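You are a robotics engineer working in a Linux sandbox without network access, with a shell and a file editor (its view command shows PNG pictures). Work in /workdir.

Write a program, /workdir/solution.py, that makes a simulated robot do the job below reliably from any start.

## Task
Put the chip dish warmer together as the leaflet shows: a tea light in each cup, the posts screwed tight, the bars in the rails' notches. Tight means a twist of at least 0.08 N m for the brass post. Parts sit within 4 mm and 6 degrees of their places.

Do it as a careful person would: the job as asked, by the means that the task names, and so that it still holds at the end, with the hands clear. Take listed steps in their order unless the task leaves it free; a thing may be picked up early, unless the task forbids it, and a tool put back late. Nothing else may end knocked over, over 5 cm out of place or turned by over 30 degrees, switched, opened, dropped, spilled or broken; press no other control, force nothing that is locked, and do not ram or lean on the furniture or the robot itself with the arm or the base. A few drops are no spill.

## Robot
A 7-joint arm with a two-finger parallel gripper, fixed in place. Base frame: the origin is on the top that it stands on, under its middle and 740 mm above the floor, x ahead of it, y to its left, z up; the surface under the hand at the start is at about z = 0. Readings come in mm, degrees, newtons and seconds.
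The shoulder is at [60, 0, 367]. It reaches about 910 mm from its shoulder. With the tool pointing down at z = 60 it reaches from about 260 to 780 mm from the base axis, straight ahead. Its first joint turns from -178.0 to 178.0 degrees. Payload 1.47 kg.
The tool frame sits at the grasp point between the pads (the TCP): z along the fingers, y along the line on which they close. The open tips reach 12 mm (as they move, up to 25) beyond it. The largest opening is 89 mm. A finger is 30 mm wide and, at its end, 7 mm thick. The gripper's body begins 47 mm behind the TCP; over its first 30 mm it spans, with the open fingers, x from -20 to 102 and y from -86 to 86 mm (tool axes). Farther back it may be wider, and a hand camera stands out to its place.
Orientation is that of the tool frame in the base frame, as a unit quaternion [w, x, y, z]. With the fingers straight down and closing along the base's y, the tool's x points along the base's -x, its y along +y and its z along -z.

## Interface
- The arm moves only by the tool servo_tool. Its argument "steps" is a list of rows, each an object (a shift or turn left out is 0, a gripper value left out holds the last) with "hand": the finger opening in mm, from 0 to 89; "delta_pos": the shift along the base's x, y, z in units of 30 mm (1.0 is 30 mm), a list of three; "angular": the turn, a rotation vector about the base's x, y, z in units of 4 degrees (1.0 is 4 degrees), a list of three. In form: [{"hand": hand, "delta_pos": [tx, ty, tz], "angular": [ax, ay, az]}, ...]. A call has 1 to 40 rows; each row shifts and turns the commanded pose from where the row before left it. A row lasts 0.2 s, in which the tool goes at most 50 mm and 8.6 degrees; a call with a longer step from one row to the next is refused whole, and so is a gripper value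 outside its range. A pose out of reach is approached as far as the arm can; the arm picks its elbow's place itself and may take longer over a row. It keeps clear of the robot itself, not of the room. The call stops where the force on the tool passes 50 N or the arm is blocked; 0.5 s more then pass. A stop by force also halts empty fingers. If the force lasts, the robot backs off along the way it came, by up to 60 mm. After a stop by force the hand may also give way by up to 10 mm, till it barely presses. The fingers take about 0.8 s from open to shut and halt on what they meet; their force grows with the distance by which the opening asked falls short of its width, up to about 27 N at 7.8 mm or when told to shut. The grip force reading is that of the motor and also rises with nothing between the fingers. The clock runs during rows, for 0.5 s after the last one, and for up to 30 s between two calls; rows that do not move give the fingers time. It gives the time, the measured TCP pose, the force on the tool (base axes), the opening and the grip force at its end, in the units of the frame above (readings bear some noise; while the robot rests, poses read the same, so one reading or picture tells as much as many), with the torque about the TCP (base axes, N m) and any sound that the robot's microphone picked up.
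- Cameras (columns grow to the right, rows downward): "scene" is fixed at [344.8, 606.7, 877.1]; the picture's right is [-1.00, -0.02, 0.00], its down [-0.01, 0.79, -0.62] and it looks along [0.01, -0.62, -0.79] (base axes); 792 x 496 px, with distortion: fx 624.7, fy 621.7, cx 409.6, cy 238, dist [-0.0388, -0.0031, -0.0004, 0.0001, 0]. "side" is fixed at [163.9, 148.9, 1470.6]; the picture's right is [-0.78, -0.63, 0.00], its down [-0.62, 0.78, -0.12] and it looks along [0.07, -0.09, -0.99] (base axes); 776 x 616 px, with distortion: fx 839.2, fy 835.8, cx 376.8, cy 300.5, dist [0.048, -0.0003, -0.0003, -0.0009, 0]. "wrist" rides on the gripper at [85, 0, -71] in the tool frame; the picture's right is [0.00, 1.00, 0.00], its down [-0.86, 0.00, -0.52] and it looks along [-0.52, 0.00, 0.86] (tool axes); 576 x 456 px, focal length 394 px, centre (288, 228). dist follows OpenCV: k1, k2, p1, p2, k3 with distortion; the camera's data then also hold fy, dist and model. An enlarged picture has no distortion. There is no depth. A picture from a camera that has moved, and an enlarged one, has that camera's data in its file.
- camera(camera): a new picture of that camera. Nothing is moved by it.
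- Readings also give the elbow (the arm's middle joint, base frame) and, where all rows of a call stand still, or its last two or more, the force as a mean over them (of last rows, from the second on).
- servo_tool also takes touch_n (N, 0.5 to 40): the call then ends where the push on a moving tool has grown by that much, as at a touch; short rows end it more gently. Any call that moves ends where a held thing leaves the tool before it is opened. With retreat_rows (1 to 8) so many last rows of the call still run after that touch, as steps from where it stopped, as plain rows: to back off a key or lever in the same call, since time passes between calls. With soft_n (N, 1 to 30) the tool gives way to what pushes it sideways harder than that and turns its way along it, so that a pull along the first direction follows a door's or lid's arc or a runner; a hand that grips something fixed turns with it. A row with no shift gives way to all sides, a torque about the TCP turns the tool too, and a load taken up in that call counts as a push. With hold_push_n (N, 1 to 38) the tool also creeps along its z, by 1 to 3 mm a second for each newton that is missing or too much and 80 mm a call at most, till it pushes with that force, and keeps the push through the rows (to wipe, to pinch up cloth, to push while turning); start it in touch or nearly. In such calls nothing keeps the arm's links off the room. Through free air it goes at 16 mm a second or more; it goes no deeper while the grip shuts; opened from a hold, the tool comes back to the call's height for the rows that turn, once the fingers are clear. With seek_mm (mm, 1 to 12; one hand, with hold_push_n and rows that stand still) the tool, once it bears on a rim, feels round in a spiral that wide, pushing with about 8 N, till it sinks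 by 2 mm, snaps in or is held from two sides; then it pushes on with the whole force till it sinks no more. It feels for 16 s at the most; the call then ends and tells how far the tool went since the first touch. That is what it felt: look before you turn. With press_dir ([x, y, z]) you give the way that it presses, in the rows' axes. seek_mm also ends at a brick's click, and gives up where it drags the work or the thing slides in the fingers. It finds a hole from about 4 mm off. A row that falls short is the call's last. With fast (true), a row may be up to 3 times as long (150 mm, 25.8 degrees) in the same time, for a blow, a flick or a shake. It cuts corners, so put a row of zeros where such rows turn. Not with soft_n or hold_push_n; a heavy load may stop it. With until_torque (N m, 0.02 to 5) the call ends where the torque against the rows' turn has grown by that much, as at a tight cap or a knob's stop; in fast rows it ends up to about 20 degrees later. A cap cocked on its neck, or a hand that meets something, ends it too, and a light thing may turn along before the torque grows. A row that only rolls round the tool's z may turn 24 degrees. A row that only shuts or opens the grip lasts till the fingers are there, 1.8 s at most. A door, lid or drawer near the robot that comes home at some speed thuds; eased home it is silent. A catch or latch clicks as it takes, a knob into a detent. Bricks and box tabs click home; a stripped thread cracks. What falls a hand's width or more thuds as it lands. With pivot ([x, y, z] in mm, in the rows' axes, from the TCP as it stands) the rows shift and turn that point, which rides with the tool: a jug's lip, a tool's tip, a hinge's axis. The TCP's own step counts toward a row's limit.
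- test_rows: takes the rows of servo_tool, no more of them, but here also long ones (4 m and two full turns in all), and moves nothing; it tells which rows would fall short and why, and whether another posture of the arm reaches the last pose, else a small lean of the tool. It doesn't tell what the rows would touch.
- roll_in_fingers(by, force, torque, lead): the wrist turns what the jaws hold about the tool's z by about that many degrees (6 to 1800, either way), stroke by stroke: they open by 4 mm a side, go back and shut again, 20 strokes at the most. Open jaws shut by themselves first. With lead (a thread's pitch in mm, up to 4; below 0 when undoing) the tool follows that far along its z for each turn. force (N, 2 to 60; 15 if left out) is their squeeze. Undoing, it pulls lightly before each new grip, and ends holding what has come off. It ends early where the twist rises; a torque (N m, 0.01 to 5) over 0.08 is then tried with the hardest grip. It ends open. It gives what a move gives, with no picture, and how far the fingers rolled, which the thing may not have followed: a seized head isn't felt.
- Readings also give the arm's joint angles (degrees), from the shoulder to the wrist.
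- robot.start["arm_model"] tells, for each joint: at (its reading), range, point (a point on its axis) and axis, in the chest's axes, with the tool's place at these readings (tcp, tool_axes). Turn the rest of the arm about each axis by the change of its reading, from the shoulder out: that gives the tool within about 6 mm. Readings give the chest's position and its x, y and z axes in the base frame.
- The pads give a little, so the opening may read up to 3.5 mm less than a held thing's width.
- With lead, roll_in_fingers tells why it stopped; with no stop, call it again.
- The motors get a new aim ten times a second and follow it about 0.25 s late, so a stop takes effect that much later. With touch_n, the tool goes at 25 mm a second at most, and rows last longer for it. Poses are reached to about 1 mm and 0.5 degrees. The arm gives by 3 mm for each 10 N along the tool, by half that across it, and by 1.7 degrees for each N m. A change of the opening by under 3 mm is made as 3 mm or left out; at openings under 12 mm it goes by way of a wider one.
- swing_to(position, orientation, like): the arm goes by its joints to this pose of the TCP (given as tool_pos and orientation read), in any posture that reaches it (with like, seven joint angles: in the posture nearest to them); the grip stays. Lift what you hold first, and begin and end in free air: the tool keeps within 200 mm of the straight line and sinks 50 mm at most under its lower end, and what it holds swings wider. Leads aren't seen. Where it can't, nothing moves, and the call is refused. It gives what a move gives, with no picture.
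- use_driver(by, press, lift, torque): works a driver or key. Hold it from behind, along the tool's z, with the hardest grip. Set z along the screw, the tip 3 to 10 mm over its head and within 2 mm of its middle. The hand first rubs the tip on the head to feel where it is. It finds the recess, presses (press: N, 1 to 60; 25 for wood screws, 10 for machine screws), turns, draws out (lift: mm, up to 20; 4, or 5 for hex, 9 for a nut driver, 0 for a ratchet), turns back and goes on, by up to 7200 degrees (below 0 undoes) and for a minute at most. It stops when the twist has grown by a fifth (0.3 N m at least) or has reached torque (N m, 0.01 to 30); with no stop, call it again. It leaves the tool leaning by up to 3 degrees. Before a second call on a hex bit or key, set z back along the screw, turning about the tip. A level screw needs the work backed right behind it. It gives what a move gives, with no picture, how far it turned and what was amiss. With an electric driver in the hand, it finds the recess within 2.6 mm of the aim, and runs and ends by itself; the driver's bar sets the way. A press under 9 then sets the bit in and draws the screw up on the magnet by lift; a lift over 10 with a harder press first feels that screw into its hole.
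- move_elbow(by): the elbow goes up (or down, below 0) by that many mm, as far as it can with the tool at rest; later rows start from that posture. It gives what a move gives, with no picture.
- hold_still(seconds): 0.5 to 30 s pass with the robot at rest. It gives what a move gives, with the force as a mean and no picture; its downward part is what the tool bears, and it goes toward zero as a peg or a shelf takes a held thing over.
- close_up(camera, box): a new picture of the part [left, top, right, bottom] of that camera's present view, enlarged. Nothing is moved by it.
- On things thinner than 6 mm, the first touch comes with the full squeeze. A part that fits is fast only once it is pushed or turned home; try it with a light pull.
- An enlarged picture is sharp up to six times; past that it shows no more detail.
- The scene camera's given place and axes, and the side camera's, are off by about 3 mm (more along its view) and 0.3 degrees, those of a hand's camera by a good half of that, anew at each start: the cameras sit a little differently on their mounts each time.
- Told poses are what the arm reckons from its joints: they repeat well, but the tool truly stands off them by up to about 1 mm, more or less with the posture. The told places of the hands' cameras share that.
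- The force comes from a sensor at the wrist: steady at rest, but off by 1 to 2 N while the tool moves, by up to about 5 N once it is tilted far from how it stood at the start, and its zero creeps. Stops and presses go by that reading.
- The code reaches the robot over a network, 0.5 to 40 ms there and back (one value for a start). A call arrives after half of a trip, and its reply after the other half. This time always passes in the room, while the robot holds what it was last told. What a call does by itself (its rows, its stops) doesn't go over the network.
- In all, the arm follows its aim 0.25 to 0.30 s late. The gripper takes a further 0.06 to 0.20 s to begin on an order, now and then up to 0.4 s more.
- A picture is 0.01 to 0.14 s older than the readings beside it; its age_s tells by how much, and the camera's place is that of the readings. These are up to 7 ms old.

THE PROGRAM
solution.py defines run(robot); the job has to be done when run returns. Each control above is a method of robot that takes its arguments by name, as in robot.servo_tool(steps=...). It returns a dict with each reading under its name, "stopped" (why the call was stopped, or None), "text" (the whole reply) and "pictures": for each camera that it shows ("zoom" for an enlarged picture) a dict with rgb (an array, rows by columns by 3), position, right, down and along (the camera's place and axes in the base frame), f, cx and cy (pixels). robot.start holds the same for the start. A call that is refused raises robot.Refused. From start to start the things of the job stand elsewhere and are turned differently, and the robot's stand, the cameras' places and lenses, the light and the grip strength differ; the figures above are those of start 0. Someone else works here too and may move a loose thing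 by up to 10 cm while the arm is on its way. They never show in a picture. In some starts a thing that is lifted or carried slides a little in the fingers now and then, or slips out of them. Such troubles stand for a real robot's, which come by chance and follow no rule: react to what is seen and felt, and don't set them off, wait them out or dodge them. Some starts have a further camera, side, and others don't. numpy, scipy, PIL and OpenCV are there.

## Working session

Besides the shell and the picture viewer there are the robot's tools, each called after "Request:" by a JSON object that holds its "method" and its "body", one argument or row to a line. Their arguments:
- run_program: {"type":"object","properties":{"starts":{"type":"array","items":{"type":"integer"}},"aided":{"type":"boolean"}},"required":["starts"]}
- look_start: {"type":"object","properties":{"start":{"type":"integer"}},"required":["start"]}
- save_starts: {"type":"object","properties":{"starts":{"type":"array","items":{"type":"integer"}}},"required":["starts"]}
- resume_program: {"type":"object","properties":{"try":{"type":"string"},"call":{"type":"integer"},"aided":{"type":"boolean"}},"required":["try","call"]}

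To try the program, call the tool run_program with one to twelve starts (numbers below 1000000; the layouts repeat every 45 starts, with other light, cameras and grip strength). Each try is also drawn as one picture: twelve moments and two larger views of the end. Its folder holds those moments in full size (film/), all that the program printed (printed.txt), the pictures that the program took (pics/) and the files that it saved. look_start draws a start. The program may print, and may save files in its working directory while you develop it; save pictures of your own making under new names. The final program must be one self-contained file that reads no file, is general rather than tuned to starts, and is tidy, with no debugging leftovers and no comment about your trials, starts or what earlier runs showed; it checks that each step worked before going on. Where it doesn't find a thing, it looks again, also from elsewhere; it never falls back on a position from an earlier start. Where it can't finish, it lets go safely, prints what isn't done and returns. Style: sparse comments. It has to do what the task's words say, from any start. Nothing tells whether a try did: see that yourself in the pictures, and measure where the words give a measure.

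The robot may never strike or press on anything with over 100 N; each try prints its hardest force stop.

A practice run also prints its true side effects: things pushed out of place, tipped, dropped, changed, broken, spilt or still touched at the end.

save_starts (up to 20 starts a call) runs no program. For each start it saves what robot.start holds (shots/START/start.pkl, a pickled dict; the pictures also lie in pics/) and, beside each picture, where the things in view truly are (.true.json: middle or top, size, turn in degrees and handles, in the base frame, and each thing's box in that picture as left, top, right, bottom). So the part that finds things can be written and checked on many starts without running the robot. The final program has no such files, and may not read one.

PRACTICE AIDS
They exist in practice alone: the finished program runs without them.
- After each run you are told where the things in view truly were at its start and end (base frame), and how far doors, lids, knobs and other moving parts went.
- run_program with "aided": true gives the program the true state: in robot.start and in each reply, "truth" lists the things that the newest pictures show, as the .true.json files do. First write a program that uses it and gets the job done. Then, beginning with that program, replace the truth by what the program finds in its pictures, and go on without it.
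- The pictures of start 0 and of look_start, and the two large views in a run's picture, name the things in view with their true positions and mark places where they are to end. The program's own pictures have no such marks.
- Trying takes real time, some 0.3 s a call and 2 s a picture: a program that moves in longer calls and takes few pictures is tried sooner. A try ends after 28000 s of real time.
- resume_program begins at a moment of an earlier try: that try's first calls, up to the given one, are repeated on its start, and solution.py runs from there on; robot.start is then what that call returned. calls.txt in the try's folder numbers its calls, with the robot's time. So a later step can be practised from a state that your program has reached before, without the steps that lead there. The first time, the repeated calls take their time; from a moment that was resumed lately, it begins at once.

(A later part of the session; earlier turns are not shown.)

```bash
cd /workdir; cat src/d_vision.py src/g_find.py
```

```text
# ---------------------------------------------------------------- vision

def ramp(value, low, high):
    return np.clip((value - low) / (high - low), 0, 1)


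def cross2(a, b):
    return a[..., 0] * b[..., 1] - a[..., 1] * b[..., 0]


def sample(image, uv):
    uv = np.asarray(uv, np.float32)
    return cv2.remap(image, uv[..., 0], uv[..., 1], cv2.INTER_LINEAR, borderMode=cv2.BORDER_REPLICATE)


def stencil(size, outlines):
    mask = np.zeros(size, np.uint8)
    for uv in outlines:
        hull = cv2.convexHull(np.round(np.clip(uv, -9000, 9000) * 16).astype(np.int32))
        cv2.fillConvexPoly(mask, hull, 1, shift=4)
    return mask


def grown(mask, by):
    return cv2.dilate(mask, cv2.getStructuringElement(cv2.MORPH_ELLIPSE, (2 * by + 1, 2 * by + 1)))


def closed(mask, size):
    return cv2.morphologyEx(mask, cv2.MORPH_CLOSE, np.ones((size, size), np.uint8))


def camera_of(picture):
    axes = np.column_stack([picture[k] for k in ("right", "down", "along")])
    return Pose(picture["position"], Rotation.from_matrix(axes).as_matrix())


def neutral(a, b):
    return ramp(a, 0.15, 0.08) * ramp(b - a, 0.22, 0.14)


def brass(light, a, b):
    """Yellow, and the highlights that it encloses."""
    yellow = ramp(b - 0.3 * a, 0.42, 0.65)
    return closed(np.maximum(yellow, closed(yellow, 25) * ramp(light + b - a, 5.2, 5.35)), 5)


# Each takes a pixel's log brightness, log red/green and log green/blue, and gives 0 to 1.
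COLOURS = {
    "red": lambda light, a, b: ramp(a - b, 0.05, 0.25) * ramp(a, 0.15, 0.3),
    "brass": brass,
    "pale": lambda light, a, b: neutral(a, b) * ramp(light, 4.1, 4.5),
    "dark": lambda light, a, b: np.maximum(neutral(a, b) * ramp(light, 5.2, 4.9),
                                           ramp(light + 1.5 * b, 4.25, 3.95) * ramp(a, -0.12, -0.04)),
    "wood": lambda light, a, b: ramp(a, 0.05, 0.15) * ramp(b, 0.08, 0.2),
}


class View:
    """One picture with its camera; `open` marks the pixels that nothing known hides."""

    def __init__(self, picture, camera, cast=(0.08, 0.11)):
        self.camera = camera
        self.focal = np.array([picture["f"], picture.get("fy", picture["f"])], float)
        self.centre = np.array([picture["cx"], picture["cy"]], float) - 0.5
        self.dist = picture.get("dist")
        self.rgb = cv2.GaussianBlur(picture["rgb"].astype(np.float32), (0, 0), 0.8)
        logs = np.log(self.rgb + 6)
        self.tone = np.dstack([logs.mean(2), logs[..., 0] - logs[..., 1] - cast[0],
                               logs[..., 1] - logs[..., 2] - cast[1]]).astype(np.float32)
        self.open = np.zeros(logs.shape[:2], np.float32)
        self.open[2:-2, 2:-2] = 1
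        self.colours = {}

    def project(self, points):
        c = self.camera.local(points)
        xy = c[..., :2] / np.maximum(c[..., 2:], 5.0)
        if self.dist is not None:
            r2 = np.minimum((xy ** 2).sum(-1, keepdims=True), 1.5)
            xy = xy * (1 + r2 * (self.dist[0] + r2 * self.dist[1]))
        return xy * self.focal + self.centre

    def without(self, placed, margin=2):
        """The same view with these (shape, pose) pairs blanked out."""
        outlines = []
        for shape, pose in placed:
            for solid in shape.solids:
                points = pose(solid.corners)
                if self.camera.local(points)[:, 2].min() < 20:
                    points = pose(solid.skin(max(10, shape.radius / 15)))
                    points = points[self.camera.local(points)[:, 2] > 20]
                if len(points):
                    outlines.append(self.project(points))
        view = copy.copy(self)
        view.open = self.open * (1 - grown(stencil(self.open.shape, outlines), margin))
        return view

    def sees(self, points):
        return sample(self.open, self.project(points)[None])[0] > 0.99

    def colour(self, name):
        if name not in self.colours:
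            self.colours[name] = COLOURS[name](*np.moveaxis(self.tone, 2, 0)).astype(np.float32)
        return self.colours[name]

    def at_height(self, point, z):
        """The point at height z that shows in the same place."""
        ray = point - self.camera.p
        return self.camera.p + ray * (z - self.camera.p[2]) / ray[2]


def outside(points, loop):
    return (cross2(np.roll(loop, -1, 0) - loop, points[:, None] - loop) < 0).any(1)


def outline(shape, pose, view):
    """Points on the visible edges, their outward normals in the picture and which lie on the silhouette."""
    eye = pose.local(view.camera.p)[2]
    marks = [m for m in shape.marks if eye > m[0, 2]] + [m for m in shape.under if eye < m[0, 2]]
    loops = []
    for corners in shape.hulls + marks:
        points = pose(corners)
        uv = view.project(points)
        order = cv2.convexHull(uv.astype(np.float32), returnPoints=False).ravel()
        loops.append((points[order], uv[order]))
    found = []
    for i, (points, uv) in enumerate(loops):
        side = np.roll(uv, -1, 0) - uv
        along = np.roll(points, -1, 0) - points
        ends = np.concatenate([[0], np.cumsum(np.linalg.norm(along, axis=1))])
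        step = np.clip(ends[-1] / 70, 0.8, 3)
        at = np.arange(step / 2, max(ends[-1], step), step)
        k = np.minimum(np.searchsorted(ends, at, side="right"), len(points)) - 1
        spots = points[k] + unit(along[k]) * (at - ends[k])[:, None]
        normals = unit(side[k])[:, ::-1] * [1, -1]
        keep = view.sees(spots)
        if i < len(shape.hulls):
            beyond = view.project(spots) + normals
            low, high = beyond.min(0), beyond.max(0)
            for j, (_, other) in enumerate(loops[:len(shape.hulls)]):
                if j != i and (other.min(0) < high).all() and (other.max(0) > low).all():
                    keep &= outside(beyond, other)
        elif shape.hollow and i > len(shape.hulls):
            keep &= ~outside(view.project(spots) + 2 * normals, loops[len(shape.hulls)][1])
        found.append((spots[keep], normals[keep], np.full(keep.sum(), i < len(shape.hulls))))
    return [np.concatenate(column) for column in zip(*found)]


def edge_offsets(shape, pose, view, reach):
    """For each outline point: how it moves with the pose, how far off the picture's edge is, and its strength."""
    spots, normals, outer = outline(shape, pose, view)
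    if len(spots) == 0:
        return np.zeros((0, 6)), np.zeros(0), np.zeros(0)
    c = view.camera.local(spots)
    scale = view.focal[0] / c[:, 2]
    span = int(np.clip(2 * reach * np.median(scale), 3, 40))
    steps = np.arange(-span - 3, span + 4)
    uv = view.project(spots)[:, None] + normals[:, None] * steps[:, None]
    tone, member, rgb = (sample(image, uv) for image in (view.tone, view.colour(shape.colour), view.rgb))
    jump = np.linalg.norm((tone[:, 4:-2] - tone[:, 2:-4]) * [1.0, 2.0, 1.5], axis=2)
    leaving = np.clip(member[:, :-6] + member[:, 1:-5] - member[:, 5:-1] - member[:, 6:], 0, 2) / 2
    strength = jump / (jump + 0.2) * np.where(outer[:, None], 0.3 + 0.7 * leaving, 0.6)
    strength *= sample(view.open, uv[:, 3:-3])
    steps = steps[3:-3]
    width = np.maximum(reach * scale, 1.2)[:, None]
    k = np.clip((strength * np.exp(-0.5 * (steps / width) ** 2)).argmax(1), 1, len(steps) - 2)
    rows = np.arange(len(k))
    weight = strength[rows, k]
    slope = np.linalg.norm(rgb[:, 4:-2] - rgb[:, 2:-4], axis=2)
    k = np.clip(k + np.argmax([slope[rows, k + d] for d in (-1, 0, 1)], axis=0) - 1, 1, len(steps) - 2)
    before, peak, after = (slope[rows, k + d] for d in (-1, 0, 1))
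    fine = np.clip((after - before) / np.maximum(2 * (2 * peak - before - after), 1e-6), -0.5, 0.5)
    push = np.column_stack([normals, -(normals * c[:, :2]).sum(1) / c[:, 2]]) @ view.camera.R.T
    return np.hstack([push, np.radians(np.cross(spots - pose.p, push))]), (steps[k] + fine) / scale, weight


def fit(shape, start, views, slack, frame=np.eye(3), reach=4.0):
    """Pulls the shape's outline onto the edges in the views. `slack` says how far the pose may stray
    from `start` along and about the axes of `frame`. Returns a score from 0 to 1 and the pose."""
    axes = np.kron(np.eye(2), frame)
    prior = axes @ np.diag(1 / np.array(slack, float) ** 2) @ axes.T
    pose = start
    for width in np.geomspace(reach, 0.5, 7):
        J, offset, strength = map(np.concatenate, zip(*[edge_offsets(shape, pose, v, width) for v in views]))
        if len(offset) < 12:
            return 0.0, start
        strayed = np.concatenate([pose.p - start.p, turn_vector(pose.R @ start.R.T)])
        step = np.zeros(6)
        for spread in (width, width / 2, width / 3):
            weight = strength / (1 + ((offset - J @ step) / max(spread, 0.35)) ** 2) ** 2 / max(width, 1.0) ** 2
            step = np.linalg.solve(J.T * weight @ J + prior, J.T * weight @ offset - prior @ strayed)
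        pose = Pose(pose.p + step[:3], turn(step[3:]) @ pose.R)
    return float(np.mean(strength * np.exp(-0.5 * ((offset - J @ step) / 0.7) ** 2))), pose


def best_fit(shape, starts, views, slack, **options):
    return max((fit(shape, start, views, slack, **options) for start in starts), key=lambda found: found[0])


def filled(shape, pose, views):
    """The share of the silhouette that has the shape's colour, and the largest share of it in one view."""
    hits = seen = share = 0.0
    for view in views:
        outlines = [view.project(pose(h)) for h in shape.hulls]
        area = stencil(view.open.shape, outlines) * view.open
        hits, seen = hits + (area * view.colour(shape.colour)).sum(), seen + area.sum()
        share = max(share, view.sees(pose(shape.skin)).mean())
    return hits / max(seen, 1.0), share


def blotches(view, colour, footprint, yaws, frame, extent, count, around=None):
    """Level poses in `frame` at which a patch of this colour has the footprint's outline."""
    cell = 2.0
    u, v = np.meshgrid(np.arange(*extent[:2], cell), np.arange(*extent[2:], cell))
    uv = view.project(frame(np.dstack([u, v, 0 * u])))
    known = sample(view.open, uv)
    if known.sum() < 100:
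        return []
    left, top, width, height = cv2.boundingRect((known > 0).astype(np.uint8))
    u, v, uv, known = (a[top:top + height, left:left + width] for a in (u, v, uv, known))
    inner = sample(view.colour(colour), uv)
    outer = 1 - inner if around is None else sample(view.colour(around), uv)
    inner, outer = (a * known + 0.5 * (1 - known) for a in (inner, outer))
    half = int(max(np.linalg.norm(f[:, :2], axis=1).max() for f in footprint) / cell) + 9
    best, best_yaw = np.zeros_like(inner), np.zeros_like(inner)
    for yaw in yaws:
        inside = stencil((2 * half + 1,) * 2, [flat(0, 0, 0, yaw)(f)[:, :2] / cell + half for f in footprint])
        rim = grown(inside, 7) - grown(inside, 3)
        means = [cv2.filter2D(image - 0.5, -1, (k / k.sum()).astype(np.float32), borderType=cv2.BORDER_CONSTANT) + 0.5
                 for image, k in ((inner, inside), (outer, rim))]
        score = means[0] * means[1]
        best_yaw[score > best] = yaw
        best = np.maximum(best, score)
    found = []
    while len(found) < count and best.max() > 0.3:
        k = np.unravel_index(best.argmax(), best.shape)
        spot = flat(u[k], v[k], 0, best_yaw[k])
        found.append(frame * spot)
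        cv2.circle(best, (int(k[1]), int(k[0])), 6, 0, -1)
        best *= 1 - grown(stencil(best.shape, [(spot(f)[:, :2] - (u[0, 0], v[0, 0])) / cell for f in footprint]), 3)
    return found


# ---------------------------------------------------------------- finding things

def find_plate(view, near=None):
    """Rough poses of the plate, with its y axis toward the robot."""
    frame, reach = (near, 260) if near else (flat(300, 0, PLATE_TOP), 600)
    found = blotches(view.without([(STAND, Pose())]), "dark", PLATE.hulls, range(0, 180, 3), frame,
                     (-reach, reach, -reach, reach), 3, around="wood")
    return [p if p.local(SHOULDER)[1] > 0 else p.turned(Z, 180) for p in found]


FOOTPRINTS = {CUP: ([circle(22, 0)], [0]), LIGHT: ([circle(18, 0)], [0]),
              POST: ([rectangle(-24, 24, -10, 10, 0)], range(0, 180, 15)),
              RAIL: ([rectangle(-124, 124, -10, 10, 0)], range(0, 180, 3)),
              BAR: ([rectangle(-76, 76, -6, 6, 0)], range(0, 180, 4))}
ATTITUDES = {CUP: [np.eye(3)], LIGHT: [np.eye(3)], POST: [turn(Y, 90), turn(Y, -90), np.eye(3)],
             RAIL: [np.eye(3)], BAR: [np.eye(3), turn(X, 90)]}
SHOWING = {LIGHT: 9.5 * Z, POST: -7.5 * Z, RAIL: 5 * Z}
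COUNTS = {RAIL: 2, BAR: 4, CUP: 3, POST: 4, LIGHT: 3}


LEVEL, TILTED, FREE = (8, 8, 0.5, 0.1, 0.1, 8), (8, 8, 1.5, 4, 4, 8), (3, 3, 3, 6, 6, 6)


def resting_poses(shape, spot, view, room):
    """The ways in which the shape may rest so as to show at this spot, each with its slack."""
    middle = SHOWING.get(shape, np.zeros(3))
    local = room.board.local(spot.p) * [1, 1, 0]
    gaps = np.concatenate([local - BOARD.bounds.high, BOARD.bounds.low - local])[[0, 1, 3, 4]]
    outward = room.board.R @ (X, Y, -X, -Y)[gaps.argmax()]
    rests = [(np.eye(3), room.support(spot.p), LEVEL)]
    if abs(gaps.max()) < 32:
        rests = [(np.eye(3), BOARD_TOP, LEVEL), (np.eye(3), TABLE_TOP, LEVEL),
                 (turn(np.cross(Z, outward), 23), BOARD_TOP - 3, TILTED)]
    poses = []
    for attitude, (tilt, ground, slack) in itertools.product(ATTITUDES[shape], rests):
        R = tilt @ spot.R @ attitude
        height = ground - (shape.corners @ attitude[2]).min() + (R @ middle)[2]
        poses.append((Pose(view.at_height(spot.p, height) - R @ middle, R), slack))
    return poses


def spot_of(shape, pose):
    """The inverse of `resting_poses`: where the shape shows, with its length along x."""
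    length = pose.R[:, 2 if shape is POST else 0]
    return Pose(pose(SHOWING.get(shape, np.zeros(3))), turn(Z, heading(length)))


def likelihood(shape, pose, slack, room):
    """Less than 1 for a pose that isn't level, floats or sinks in."""
    points = pose(shape.skin)
    foot, over_board = points[:, 2].min(), BOARD.distance(room.board.local(points)).min()
    level = max(abs(foot - room.support(spot_of(shape, pose).p)), -over_board)
    tilted = (abs(foot - TABLE_TOP) + abs(over_board)) / 2
    share, misfit = {LEVEL: (1.0, level), TILTED: (0.95, tilted), FREE: (0.88, min(level, tilted))}[slack]
    return share - np.clip(0.04 * (misfit - 1), 0, 0.2)


def fit_resting(shape, starts, views, room):
    """The likeliest fit from these starts."""
    def attempt(start, slack, reach=4.0):
        score, pose = fit(shape, start, views, slack, reach=reach)
        return score * likelihood(shape, pose, slack, room), pose, slack

    best = max((attempt(*start) for start in starts), key=first)
    if shape in (BAR, RAIL, POST):
        length = best[1].R[:, 2 if shape is POST else 0] * shape.radius
        best = max([best] + [attempt(best[1].shifted(k * length), best[2]) for k in (-0.3, -0.15, 0.15, 0.3)], key=first)
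    return max(best, attempt(best[1], FREE, 2.0), key=first)[:2]


def coloured(shape, fill):
    """The rails shine and may mirror the dark hand."""
    return fill > (0.25 if shape is RAIL else 0.55)


def plausible(shape, score, pose, views):
    fill, share = filled(shape, pose, views)
    foot = pose(shape.corners)[:, 2].min()
    return score > (0.34 if shape in (BAR, RAIL) else 0.2) and coloured(shape, fill) and share > 0.4 and foot > -7


def detect(shape, views, room, count, extent=(-540, 540, -230, 340)):
    """Up to so many things of this shape in the views, the clearest first."""
    footprint, yaws = FOOTPRINTS[shape]
    frame = room.board.shifted((19 if shape is LIGHT else 10) * Z)
    spots, fits = [], []
    for view in views:
        for spot in blotches(view, shape.colour, footprint, yaws, frame, extent, count + 1):
            if any(np.linalg.norm(spot.p - done) < 10 for done in spots):
                continue
            useful = [v for v in views if v is view or v.sees(spot(np.vstack(footprint))).any()]
            score, pose = fit_resting(shape, resting_poses(shape, spot, view, room), useful, room)
            if plausible(shape, score, pose, useful):
                fits.append((score, pose, useful))
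                spots.append(spot.p)
    found = []
    for score, pose, useful in sorted(fits, key=lambda f: -f[0]):
        if plausible(shape, score, pose, [v.without([(shape, p) for p in found]) for v in useful]):
            found.append(pose)
    return [Thing(shape, pose) for pose in found[:count]]
```

```bash
cd /workdir; cat src/h_plan.py src/i_handle.py
```

```text
# ---------------------------------------------------------------- planning

NOTHING = (math.inf, None, None)
BACK_OFF = 45.0
LEANS = {lean: abs(lean) / 12 for lean in range(-30, 31, 10)}
SLANTS = {-40: 1.5, -35: 0.3, -30: 0.3, 45: 1.0, 50: 0.3, 55: 0.0, 60: 0.5}
GRIP_DEPTH = {CUP: 9.5, LIGHT: 9.0, POST: 25.0, RAIL: 12.0, BAR: 12.0}


def upright(pose):
    return pose.R[2, 2] > 0.75


def backed(tool, by=BACK_OFF):
    return tool.shifted(-by * tool.R[:, 2])


@functools.lru_cache(None)
def grip_pose(width, depth, lean):
    """The tool in a frame on top of what it grips (x ahead, z up), with the pads so deep and centred."""
    R = facing(0, lean)
    x, z = np.meshgrid(np.arange(-15.0, 16), tip_depth(width) - np.arange(35.0))
    pad = np.stack([x, 0 * x, z], -1).reshape(-1, 3) @ R.T
    bottom = pad[:, 2].min()
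    return Pose((-pad[pad[:, 2] < bottom + depth, 0].mean(), 0, -depth - bottom), R)


def top_side(shape, pose):
    """The direction that will point up when the thing rests level, as it lies now."""
    _, y, z = pose.R.T
    if upright(pose):
        return z
    return y * np.sign(y[2]) if shape in (BAR, RAIL) else unit(Z - z * z[2])


def holds(shape, pose, righting):
    """Where the thing can be pinched: the direction along the pads, the part between them, and offsets along them."""
    x, _, z = pose.R.T
    body = pose(shape.solids[0].corners)
    if shape in (BAR, RAIL):
        offsets = (0, -12, 12, -24, 24, -45, 45, -58, 58) if shape is BAR else (0, -10, 10)
        return [(ahead, body, offsets) for ahead in (x, -x)]
    if upright(pose):
        return [(unit(np.cross(turn(Z, yaw) @ Y, z)), body, [0]) for yaw in range(0, 360, 15)]
    ways = [(ahead, body, (0, -7, 7, -14, 14) if shape is POST else [0]) for ahead in (z, -z)]
    if not righting:
        ways += [(unit(np.cross(ahead, Z)), pose(shape.corners), (-3, 3, -8, 8)) for ahead in (z, -z)]
    return ways


def grasps(shape, pose, righting=False):
    """Ways to take the thing from above: cost, tool pose and width. A quarter turn needs a slanted grasp."""
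    up, depth, leans = top_side(shape, pose), GRIP_DEPTH[shape], LEANS
    if upright(pose):
        leans = {0: 0} if shape is POST else LEANS
    elif shape in (BAR, RAIL):
        depth -= 1
    else:
        depth, leans = shape.solids[0].radius + 8, SLANTS if righting else LEANS
    for ahead, part, offsets in holds(shape, pose, righting):
        R = np.column_stack([ahead, np.cross(up, ahead), up])
        low, high = (part @ R).min(0), (part @ R).max(0)
        frame, width = Pose(R @ (*(low + high)[:2] / 2, high[2]), R), round(high[1] - low[1])
        for lean, offset in itertools.product(leans, offsets):
            tool = frame.shifted(offset * ahead) * grip_pose(width, depth, lean)
            if leans is not SLANTS or tool.R[:, 2] @ pose.R[:, 2] < 0:
                cost = abs(offset) / 12 + leans[lean] + 2 * (width > 60)
                yield cost + strain(tool) + strain(backed(tool)) / 2, tool, width


def opening_for(room, tool, width, thing, pose):
    """The widest opening with which the hand can come to the thing at this pose, and what that costs."""
    skin, needed = hand_skin(width)
    if (tool(skin)[:, 2] - needed).min() > room.support(pose.p) and room.clearance([tool], width, [thing]) > 0:
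        way = [backed(tool, by) for by in (0, 15, 30, BACK_OFF)]
        for cost, spare in ((0, 22), (1, 15), (3, 9)):
            skin, needed = hand_skin(round(width + spare))
            if (room.clearance(way, width + spare, [thing]) > 0
                    and (thing.shape.distance(pose.local(tool(skin))) > needed).all()):
                return cost + 2 * (room.clearance([tool.shifted(6 * Z)], width + spare, [thing]) < 4), width + spare
    return math.inf, None


def best_release(room, thing, held, width, places, now):
    """The easiest of the (cost, pose) places for a thing so held: cost, place and opening."""
    options = []
    for cost, place in places:
        tool = place * held.inv()
        options.append((cost + strain(tool) + abs(twist_of(tool) - twist_of(now)) / 200, place, tool))
    best = NOTHING
    for cost, place, tool in sorted(options, key=first)[:100]:
        if cost >= best[0]:
            break
        extra, opening = opening_for(room, tool, width, thing, place)
        best = min(best, (cost + extra + strain(backed(tool)) / 2, place, opening), key=first)
    return best


def best_grasp(room, thing, places, now=None):
    """The easiest grasp that also serves for one of the places: cost, tool pose, and width with opening."""
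    options = []
    righting = not upright(thing.pose) and any(upright(place) for _, place in places)
    for cost, tool, width in grasps(thing.shape, thing.pose, righting):
        cost += sum(3 * (np.linalg.norm(turn_vector(tool.R @ R.T)) < 20) for R in thing.failed)
        options.append((cost + (0 if now is None or backed(tool).near(now, 10, 9) else 3), tool, width))
    best, least = NOTHING, min(map(first, places), default=math.inf)
    for cost, tool, width in sorted(options, key=first):
        if cost + least >= best[0] - 0.5:
            break
        extra, opening = opening_for(room, tool, width, thing, thing.pose)
        if cost + extra < best[0]:
            cost += extra + best_release(room, thing, tool.inv() * thing.pose, width, places, tool)[0]
            best = min(best, (cost, tool, (width, opening)), key=first)
    return best


def turned_places(shape, pose, step=15):
    """The pose and those that look the same."""
    return [(0, pose * flat(0, 0, 0, yaw)) for yaw in range(0, 360, 180 if shape in (BAR, RAIL) else step)]


def free_places(room, thing, attitude=np.eye(3), away_from=None):
    """Roomy places on the board within easy reach, each with its cost."""
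    shape, spots = thing.shape, []
    height = -(shape.corners @ attitude[2]).min()
    yaws = range(0, 180, 30) if shape in (BAR, RAIL) else [0]
    for u, v, yaw in itertools.product(range(-360, 361, 30), range(-130, 101, 25), yaws):
        pose = room.board * flat(u, v, height, yaw) * Pose(R=attitude)
        cost = np.linalg.norm(pose.p - thing.pose.p) / 150 + abs(across(pose.p - SHOULDER) - 390) / 70
        if (BOARD.distance(room.board.local(pose(shape.corners * 1.15)) * [1, 1, 0] - Z) < 0).all():
            spots.append((cost, pose))
    places = []
    for cost, pose in sorted(spots, key=first):
        points = pose(shape.skin[::3])
        spare = room.distance(points, [thing], ground=False).min()
        if away_from:
            spare = min(spare, PLATE.distance(away_from.local(points)).min())
        if spare > 16:
            places += [(cost + (40 - spare) / 6, Pose(pose.p, p.R @ attitude))
                       for _, p in turned_places(shape, Pose(pose.p, pose.R @ attitude.T), 30)]
            if len(places) >= 200:
                break
    return places


def seat_places(thing, seat):
    """The poses in which the thing can go to this seat. A bar taken on its side goes into the notches aslant
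    and settles when it is let go."""
    places = turned_places(thing.shape, seat)
    if upright(thing.pose):
        return places
    side = math.copysign(1, thing.pose.R[2, 1])
    return [(0, pose * Pose((0, -2.1 * side, 2.5), turn(X, 20 * side))) for _, pose in places]


def resting_places(room, thing, away_from=None):
    """Places for the thing as it lies. One on its side is laid so that it can be righted next."""
    shape = thing.shape

    def later(pose):
        if upright(pose):
            return 0
        if shape in (BAR, RAIL):
            return 8 * abs(pose.R[:, 0] @ unit((pose.p - SHOULDER) * [1, 1, 0]))
        cost, tool, width = min(grasps(shape, pose, righting=True), key=first)
        return cost + opening_for(room, tool, width, thing, pose)[0] if cost < 3 else 12

    attitude = turn_between(top_side(shape, thing.pose) @ thing.pose.R, Z)
    return [(cost + later(pose), pose) for cost, pose in free_places(room, thing, attitude, away_from)]


def plate_shift(room):
    """A pose near the plate's first one in which the hand can turn over each stud, and the things in its way."""
    def awkwardness(pose):
        cost = 0.0
        for stud in pose([(x, y, 60) for x, y in STUDS]):
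            cost += (max(0, 235 - across(stud - SHOULDER)) / 10) ** 2
            cost += (max(0, 58 - STAND.distance(stud)) / 5) ** 2
        return cost + np.linalg.norm(pose.p - room.plate.pose.p) / 40

    def in_the_way(pose):
        return [t for t in room.things if any(PLATE.distance(p.local(t.pose(t.shape.skin))).min() < 8
                                              for p in in_steps(room.plate.pose, [pose], 15))]

    home = room.board.shifted((PLATE_TOP - BOARD_TOP) * Z)
    options = [home.shifted(turn(Z, way) @ X * by).turned(Z, yaw)
               for way, by, yaw in itertools.product(range(0, 360, 10), (20, 30, 40), range(-20, 21, 5))]
    best = (awkwardness(room.plate.pose) - 3, None, [])
    for cost, pose in sorted(((awkwardness(p) + abs(wrap(heading(p.R[:, 0]) - heading(home.R[:, 0]))) / 20, p)
                              for p in options), key=first):
        if cost >= best[0]:
            break
        blocking = in_the_way(pose)
        best = min(best, (cost + sum(2 if t.shape.radius < 50 else 5 for t in blocking), pose, blocking), key=first)
    return best[1:]


# ---------------------------------------------------------------- handling things

SURVEY = [(255, 135), (275, -70), (0, -10), (-280, -60), (-280, 90)]
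OUTSKIRTS = [(400, 0), (330, 270), (120, 260), (100, -130), (-120, -130), (-450, 0), (-420, 180)]
OVERHEAD = 45.0

Load = collections.namedtuple("Load", "thing held width")


class Handler:
    """Looks for things, picks them up and sets them down."""

    def __init__(self, robot):
        self.robot, self.arm, self.room, self.load = robot, Arm(robot), None, None

    def route(self, goal, width):
        """The lowest path to the goal on which the hand and its load stay clear."""
        arm, room = self.arm, self.room
        skip = [self.load.thing] if self.load else []
        lowest_part = self.load.held(self.load.thing.shape.skin) if self.load else fingers(round(width)).corners

        def spare(tools):
            return min(room.clearance(tools, width, skip),
                       room.distance(np.vstack([t(lowest_part) for t in tools]), skip).min())

        wanted = min(11, spare([arm.aim]) - 2, spare([goal]) - 2)
        nearest = min(215, across(wrist_of(arm.aim)) - 3, across(wrist_of(goal)) - 3)
        lowest = min(arm.aim.p[2], goal.p[2])
        if across(goal.p - arm.aim.p) > 30:
            lowest += max(0, OVERHEAD - min(t.at_height(lowest)(lowest_part)[:, 2].min() for t in (arm.aim, goal)))
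        best = (min(wanted, 2) - 1, None)
        for rise, bulge in sorted(itertools.product((0, 25, 50, 80, 120, 170, 240), (0, 30, 70, 130)), key=sum):
            for path in arcs(arm.aim, goal, arm.wound(), lowest + rise, bulge):
                tools = in_steps(arm.aim, path, 25) or [goal]
                if best[0] < wanted and min(across(wrist_of(t)) for t in tools) >= nearest:
                    best = max(best, (spare(tools) - (rise + bulge) / 100, path), key=first)
        return best[1]

    def unwind(self, goal):
        """Rises and swings into a posture with the elbow up, high over the goal."""
        arm, way = self.arm, heading(goal.p - SHOULDER)
        high = arm.aim.at_height(max(arm.aim.p[2], 300))
        arm.follow(self.route(high, arm.width) or [high], rest=1)
        over = Pose(SHOULDER + turn(Z, way) @ (340, 0, -40), facing(way))
        if arm.tool.p[2] > 200:
            arm.swing(over, like=[way, -30, 0, 150, 0, 60, 0])

    def travel(self, goal, hand=None):
        arm = self.arm
        for attempt in range(2):
            path = self.route(goal, max(hand or 0, arm.width))
            stopped = arm.follow(path, hand=hand, rest=2) if path else "the way is blocked"
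            if not stopped:
                return
            if attempt or not ("blocked" in stopped or "out of reach" in stopped):
                raise Setback(stopped)
            self.unwind(goal)

    def look(self):
        return self.arm.view(*self.arm.picture())

    def picture_of(self, point, distance=340.0, twist=0.0):
        """A picture of the point from as straight above as the arm can take it."""
        options = []
        for lean, side in itertools.product(range(25, -31, -5), (0, -30, 30, -60, 60, -90, 90)):
            R = facing(heading(point - SHOULDER) + twist + side, lean)
            tool = Pose(point - R @ self.arm.mount((0, 0, distance)), R)
            options.append((strain(tool) + abs(lean - 20) / 20 + abs(side) / 60, tool))
        for cost, tool in sorted(options, key=first):
            if cost < math.inf and self.room.clearance([tool], 89) > 15:
                self.travel(tool, hand=89)
                return self.arm.picture()
        raise Setback("no place to look from")

    def fit_plate(self, view, afresh=False):
        """The plate's pose: near the known one, or wherever the view shows it."""
        room, starts = self.room, [self.room.plate.pose]
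        if afresh:
            starts += find_plate(view, room.plate.pose)
            starts = [fit(PLATE, start, [view], (8, 8, 0.3, 0.05, 0.05, 3))[1] for start in starts]
        view = view.without(room.placed([room.plate]))
        score, pose = best_fit(PLATE_FACE, starts, [view], (2, 2, 0.2, 0.03, 0.03, 0.7), reach=1.6)
        if score < (0.23 if afresh else 0.15) or filled(PLATE_FACE, pose, [view])[0] < 0.75:
            raise Setback("the plate is not where it was")
        return pose

    def take_stock(self, views):
        """Adds the missing parts that the views show."""
        room = self.room
        for shape, count in COUNTS.items():
            missing = count - sum(t.shape is shape for t in room.things)
            if missing:
                known = room.placed([] if shape is BAR else [room.plate])
                room.things += detect(shape, [view.without(known) for view in views], room, missing)

    def search(self, near, shape=None):
        """Looks round, beginning at this point, till no part is missing or one of this shape is at hand."""
        room = self.room
        spots = [sorted((room.board((u, v, 0)) for u, v in group), key=lambda p: np.linalg.norm(p - near))
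                 for group in (SURVEY, OUTSKIRTS)]
        for point in [near] + spots[0] + spots[1]:
            if len(room.things) == sum(COUNTS.values()) or room.loose(shape):
                return
            with contextlib.suppress(Setback):
                self.take_stock([self.arm.view(*self.picture_of(point))])

    def refit(self, thing):
        """Measures the thing anew from close by; forgets it if it has gone."""
        room, shape, view = self.room, thing.shape, self.look()
        starts = resting_poses(shape, spot_of(shape, thing.pose), view, room) + [(thing.pose, TILTED)]
        score, pose = fit_resting(shape, starts, [view], room)
        if not plausible(shape, score, pose, [view]):
            room.things.remove(thing)
            raise Setback(f"the {shape.name} is not where it was")
        thing.pose = pose

    def straddle(self, thing, places):
        """Brings the fingers round the thing so that it can go to one of the places; False if that can't be."""
        arm, now = self.arm, None
        for _ in range(4):
            _, tool, sizes = best_grasp(self.room, thing, places, now)
            if tool is None:
                return False
            if now and backed(tool).near(now, 10, 9):
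                break
            self.travel(backed(tool), hand=sizes[1])
            self.refit(thing)
            now = arm.aim
        else:
            raise Setback(f"the {thing.shape.name} can't be made out")
        width, opening = sizes
        thing.failed.append(tool.R)
        arm.move([backed(tool, 34), tool], step=5, hand=opening, touch_n=6)
        arm.align(tool, 0.4 if thing.shape is POST and upright(thing.pose) else 1.3)
        held = arm.tool.inv() * thing.pose
        held.p[1] = (tool.inv() * thing.pose).p[1]
        self.load = Load(thing, held, width)
        return True

    def pick(self, thing, places):
        if not self.straddle(thing, places):
            return False
        arm, low, unloaded = self.arm, self.arm.aim, self.arm.force[2]
        arm.move([low.shifted(20 * Z)], step=10, hand=0, wait=2)
        if not self.holding():
            raise Setback(f"the grip missed the {thing.shape.name}")
        if unloaded - arm.force[2] > 9:
            arm.follow([low], step=4)
            self.let_go(self.load.width + 12)
            raise Setback(f"the {thing.shape.name} is stuck")
        thing.failed.pop()
        return True

    def holding(self):
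        return abs(self.arm.width - self.load.width) < 3.6

    def carry(self, places, height):
        """Takes the load to so high over the best of the places; returns that place and the opening for it."""
        thing, held, width = self.load
        _, place, opening = best_release(self.room, thing, held, width, places, self.arm.aim)
        if place is None:
            raise Setback(f"no way to set the {thing.shape.name} down")
        self.travel((place * held.inv()).shifted(height * Z))
        return place, min(opening, width + 15)

    def refit_load(self, view):
        """Measures how the load sits between the fingers."""
        (thing, held, width), tool = self.load, self.arm.tool
        if not self.holding():
            raise Setback(f"the {thing.shape.name} has slipped out")
        fits = []
        for share, slack in ((1.0, (2, 0.7, 0.7, 0.3, 0.7, 0.3)), (0.88, (6, 0.7, 5, 1.5, 8, 1.5))):
            score, pose = fit(thing.shape, tool * held, [view], slack, tool.R, reach=slack[0])
            fits.append((share * score, pose))
        score, pose = max(fits, key=first)
        if score > 0.15:
            self.load = Load(thing, tool.inv() * pose, width)
        thing.pose = tool * self.load.held

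    def lower(self, place, height, tolerance=0.4):
        """Lowers the load onto its place, feeling its way for the last `height`; returns how far it stays above."""
        arm, tool = self.arm, place * self.load.held.inv()
        arm.move([tool.shifted((height + 3) * Z)], step=5, touch_n=8)
        arm.align(tool, tolerance)
        stopped = arm.follow([arm.aim.shifted(-(height + 5.5) * Z)], step=1.8, touch_n=4)
        if not self.holding():
            raise Setback(stopped or "the load has slipped out")
        return arm.tool.p[2] - tool.p[2]

    def let_go(self, opening):
        arm, load = self.arm, self.load
        load.thing.pose, self.load = arm.tool * load.held, None
        arm.move([backed(arm.aim)], step=15, hand=opening, wait=2, rest=1)

    def set_down(self, places):
        place, opening = self.carry(places, 25)
        self.refit_load(self.look())
        self.lower(place, 3, tolerance=2)
        self.let_go(opening)

    def relocate(self, thing, places):
        if self.pick(thing, places):
            self.set_down(places)
            return True
        return False
```

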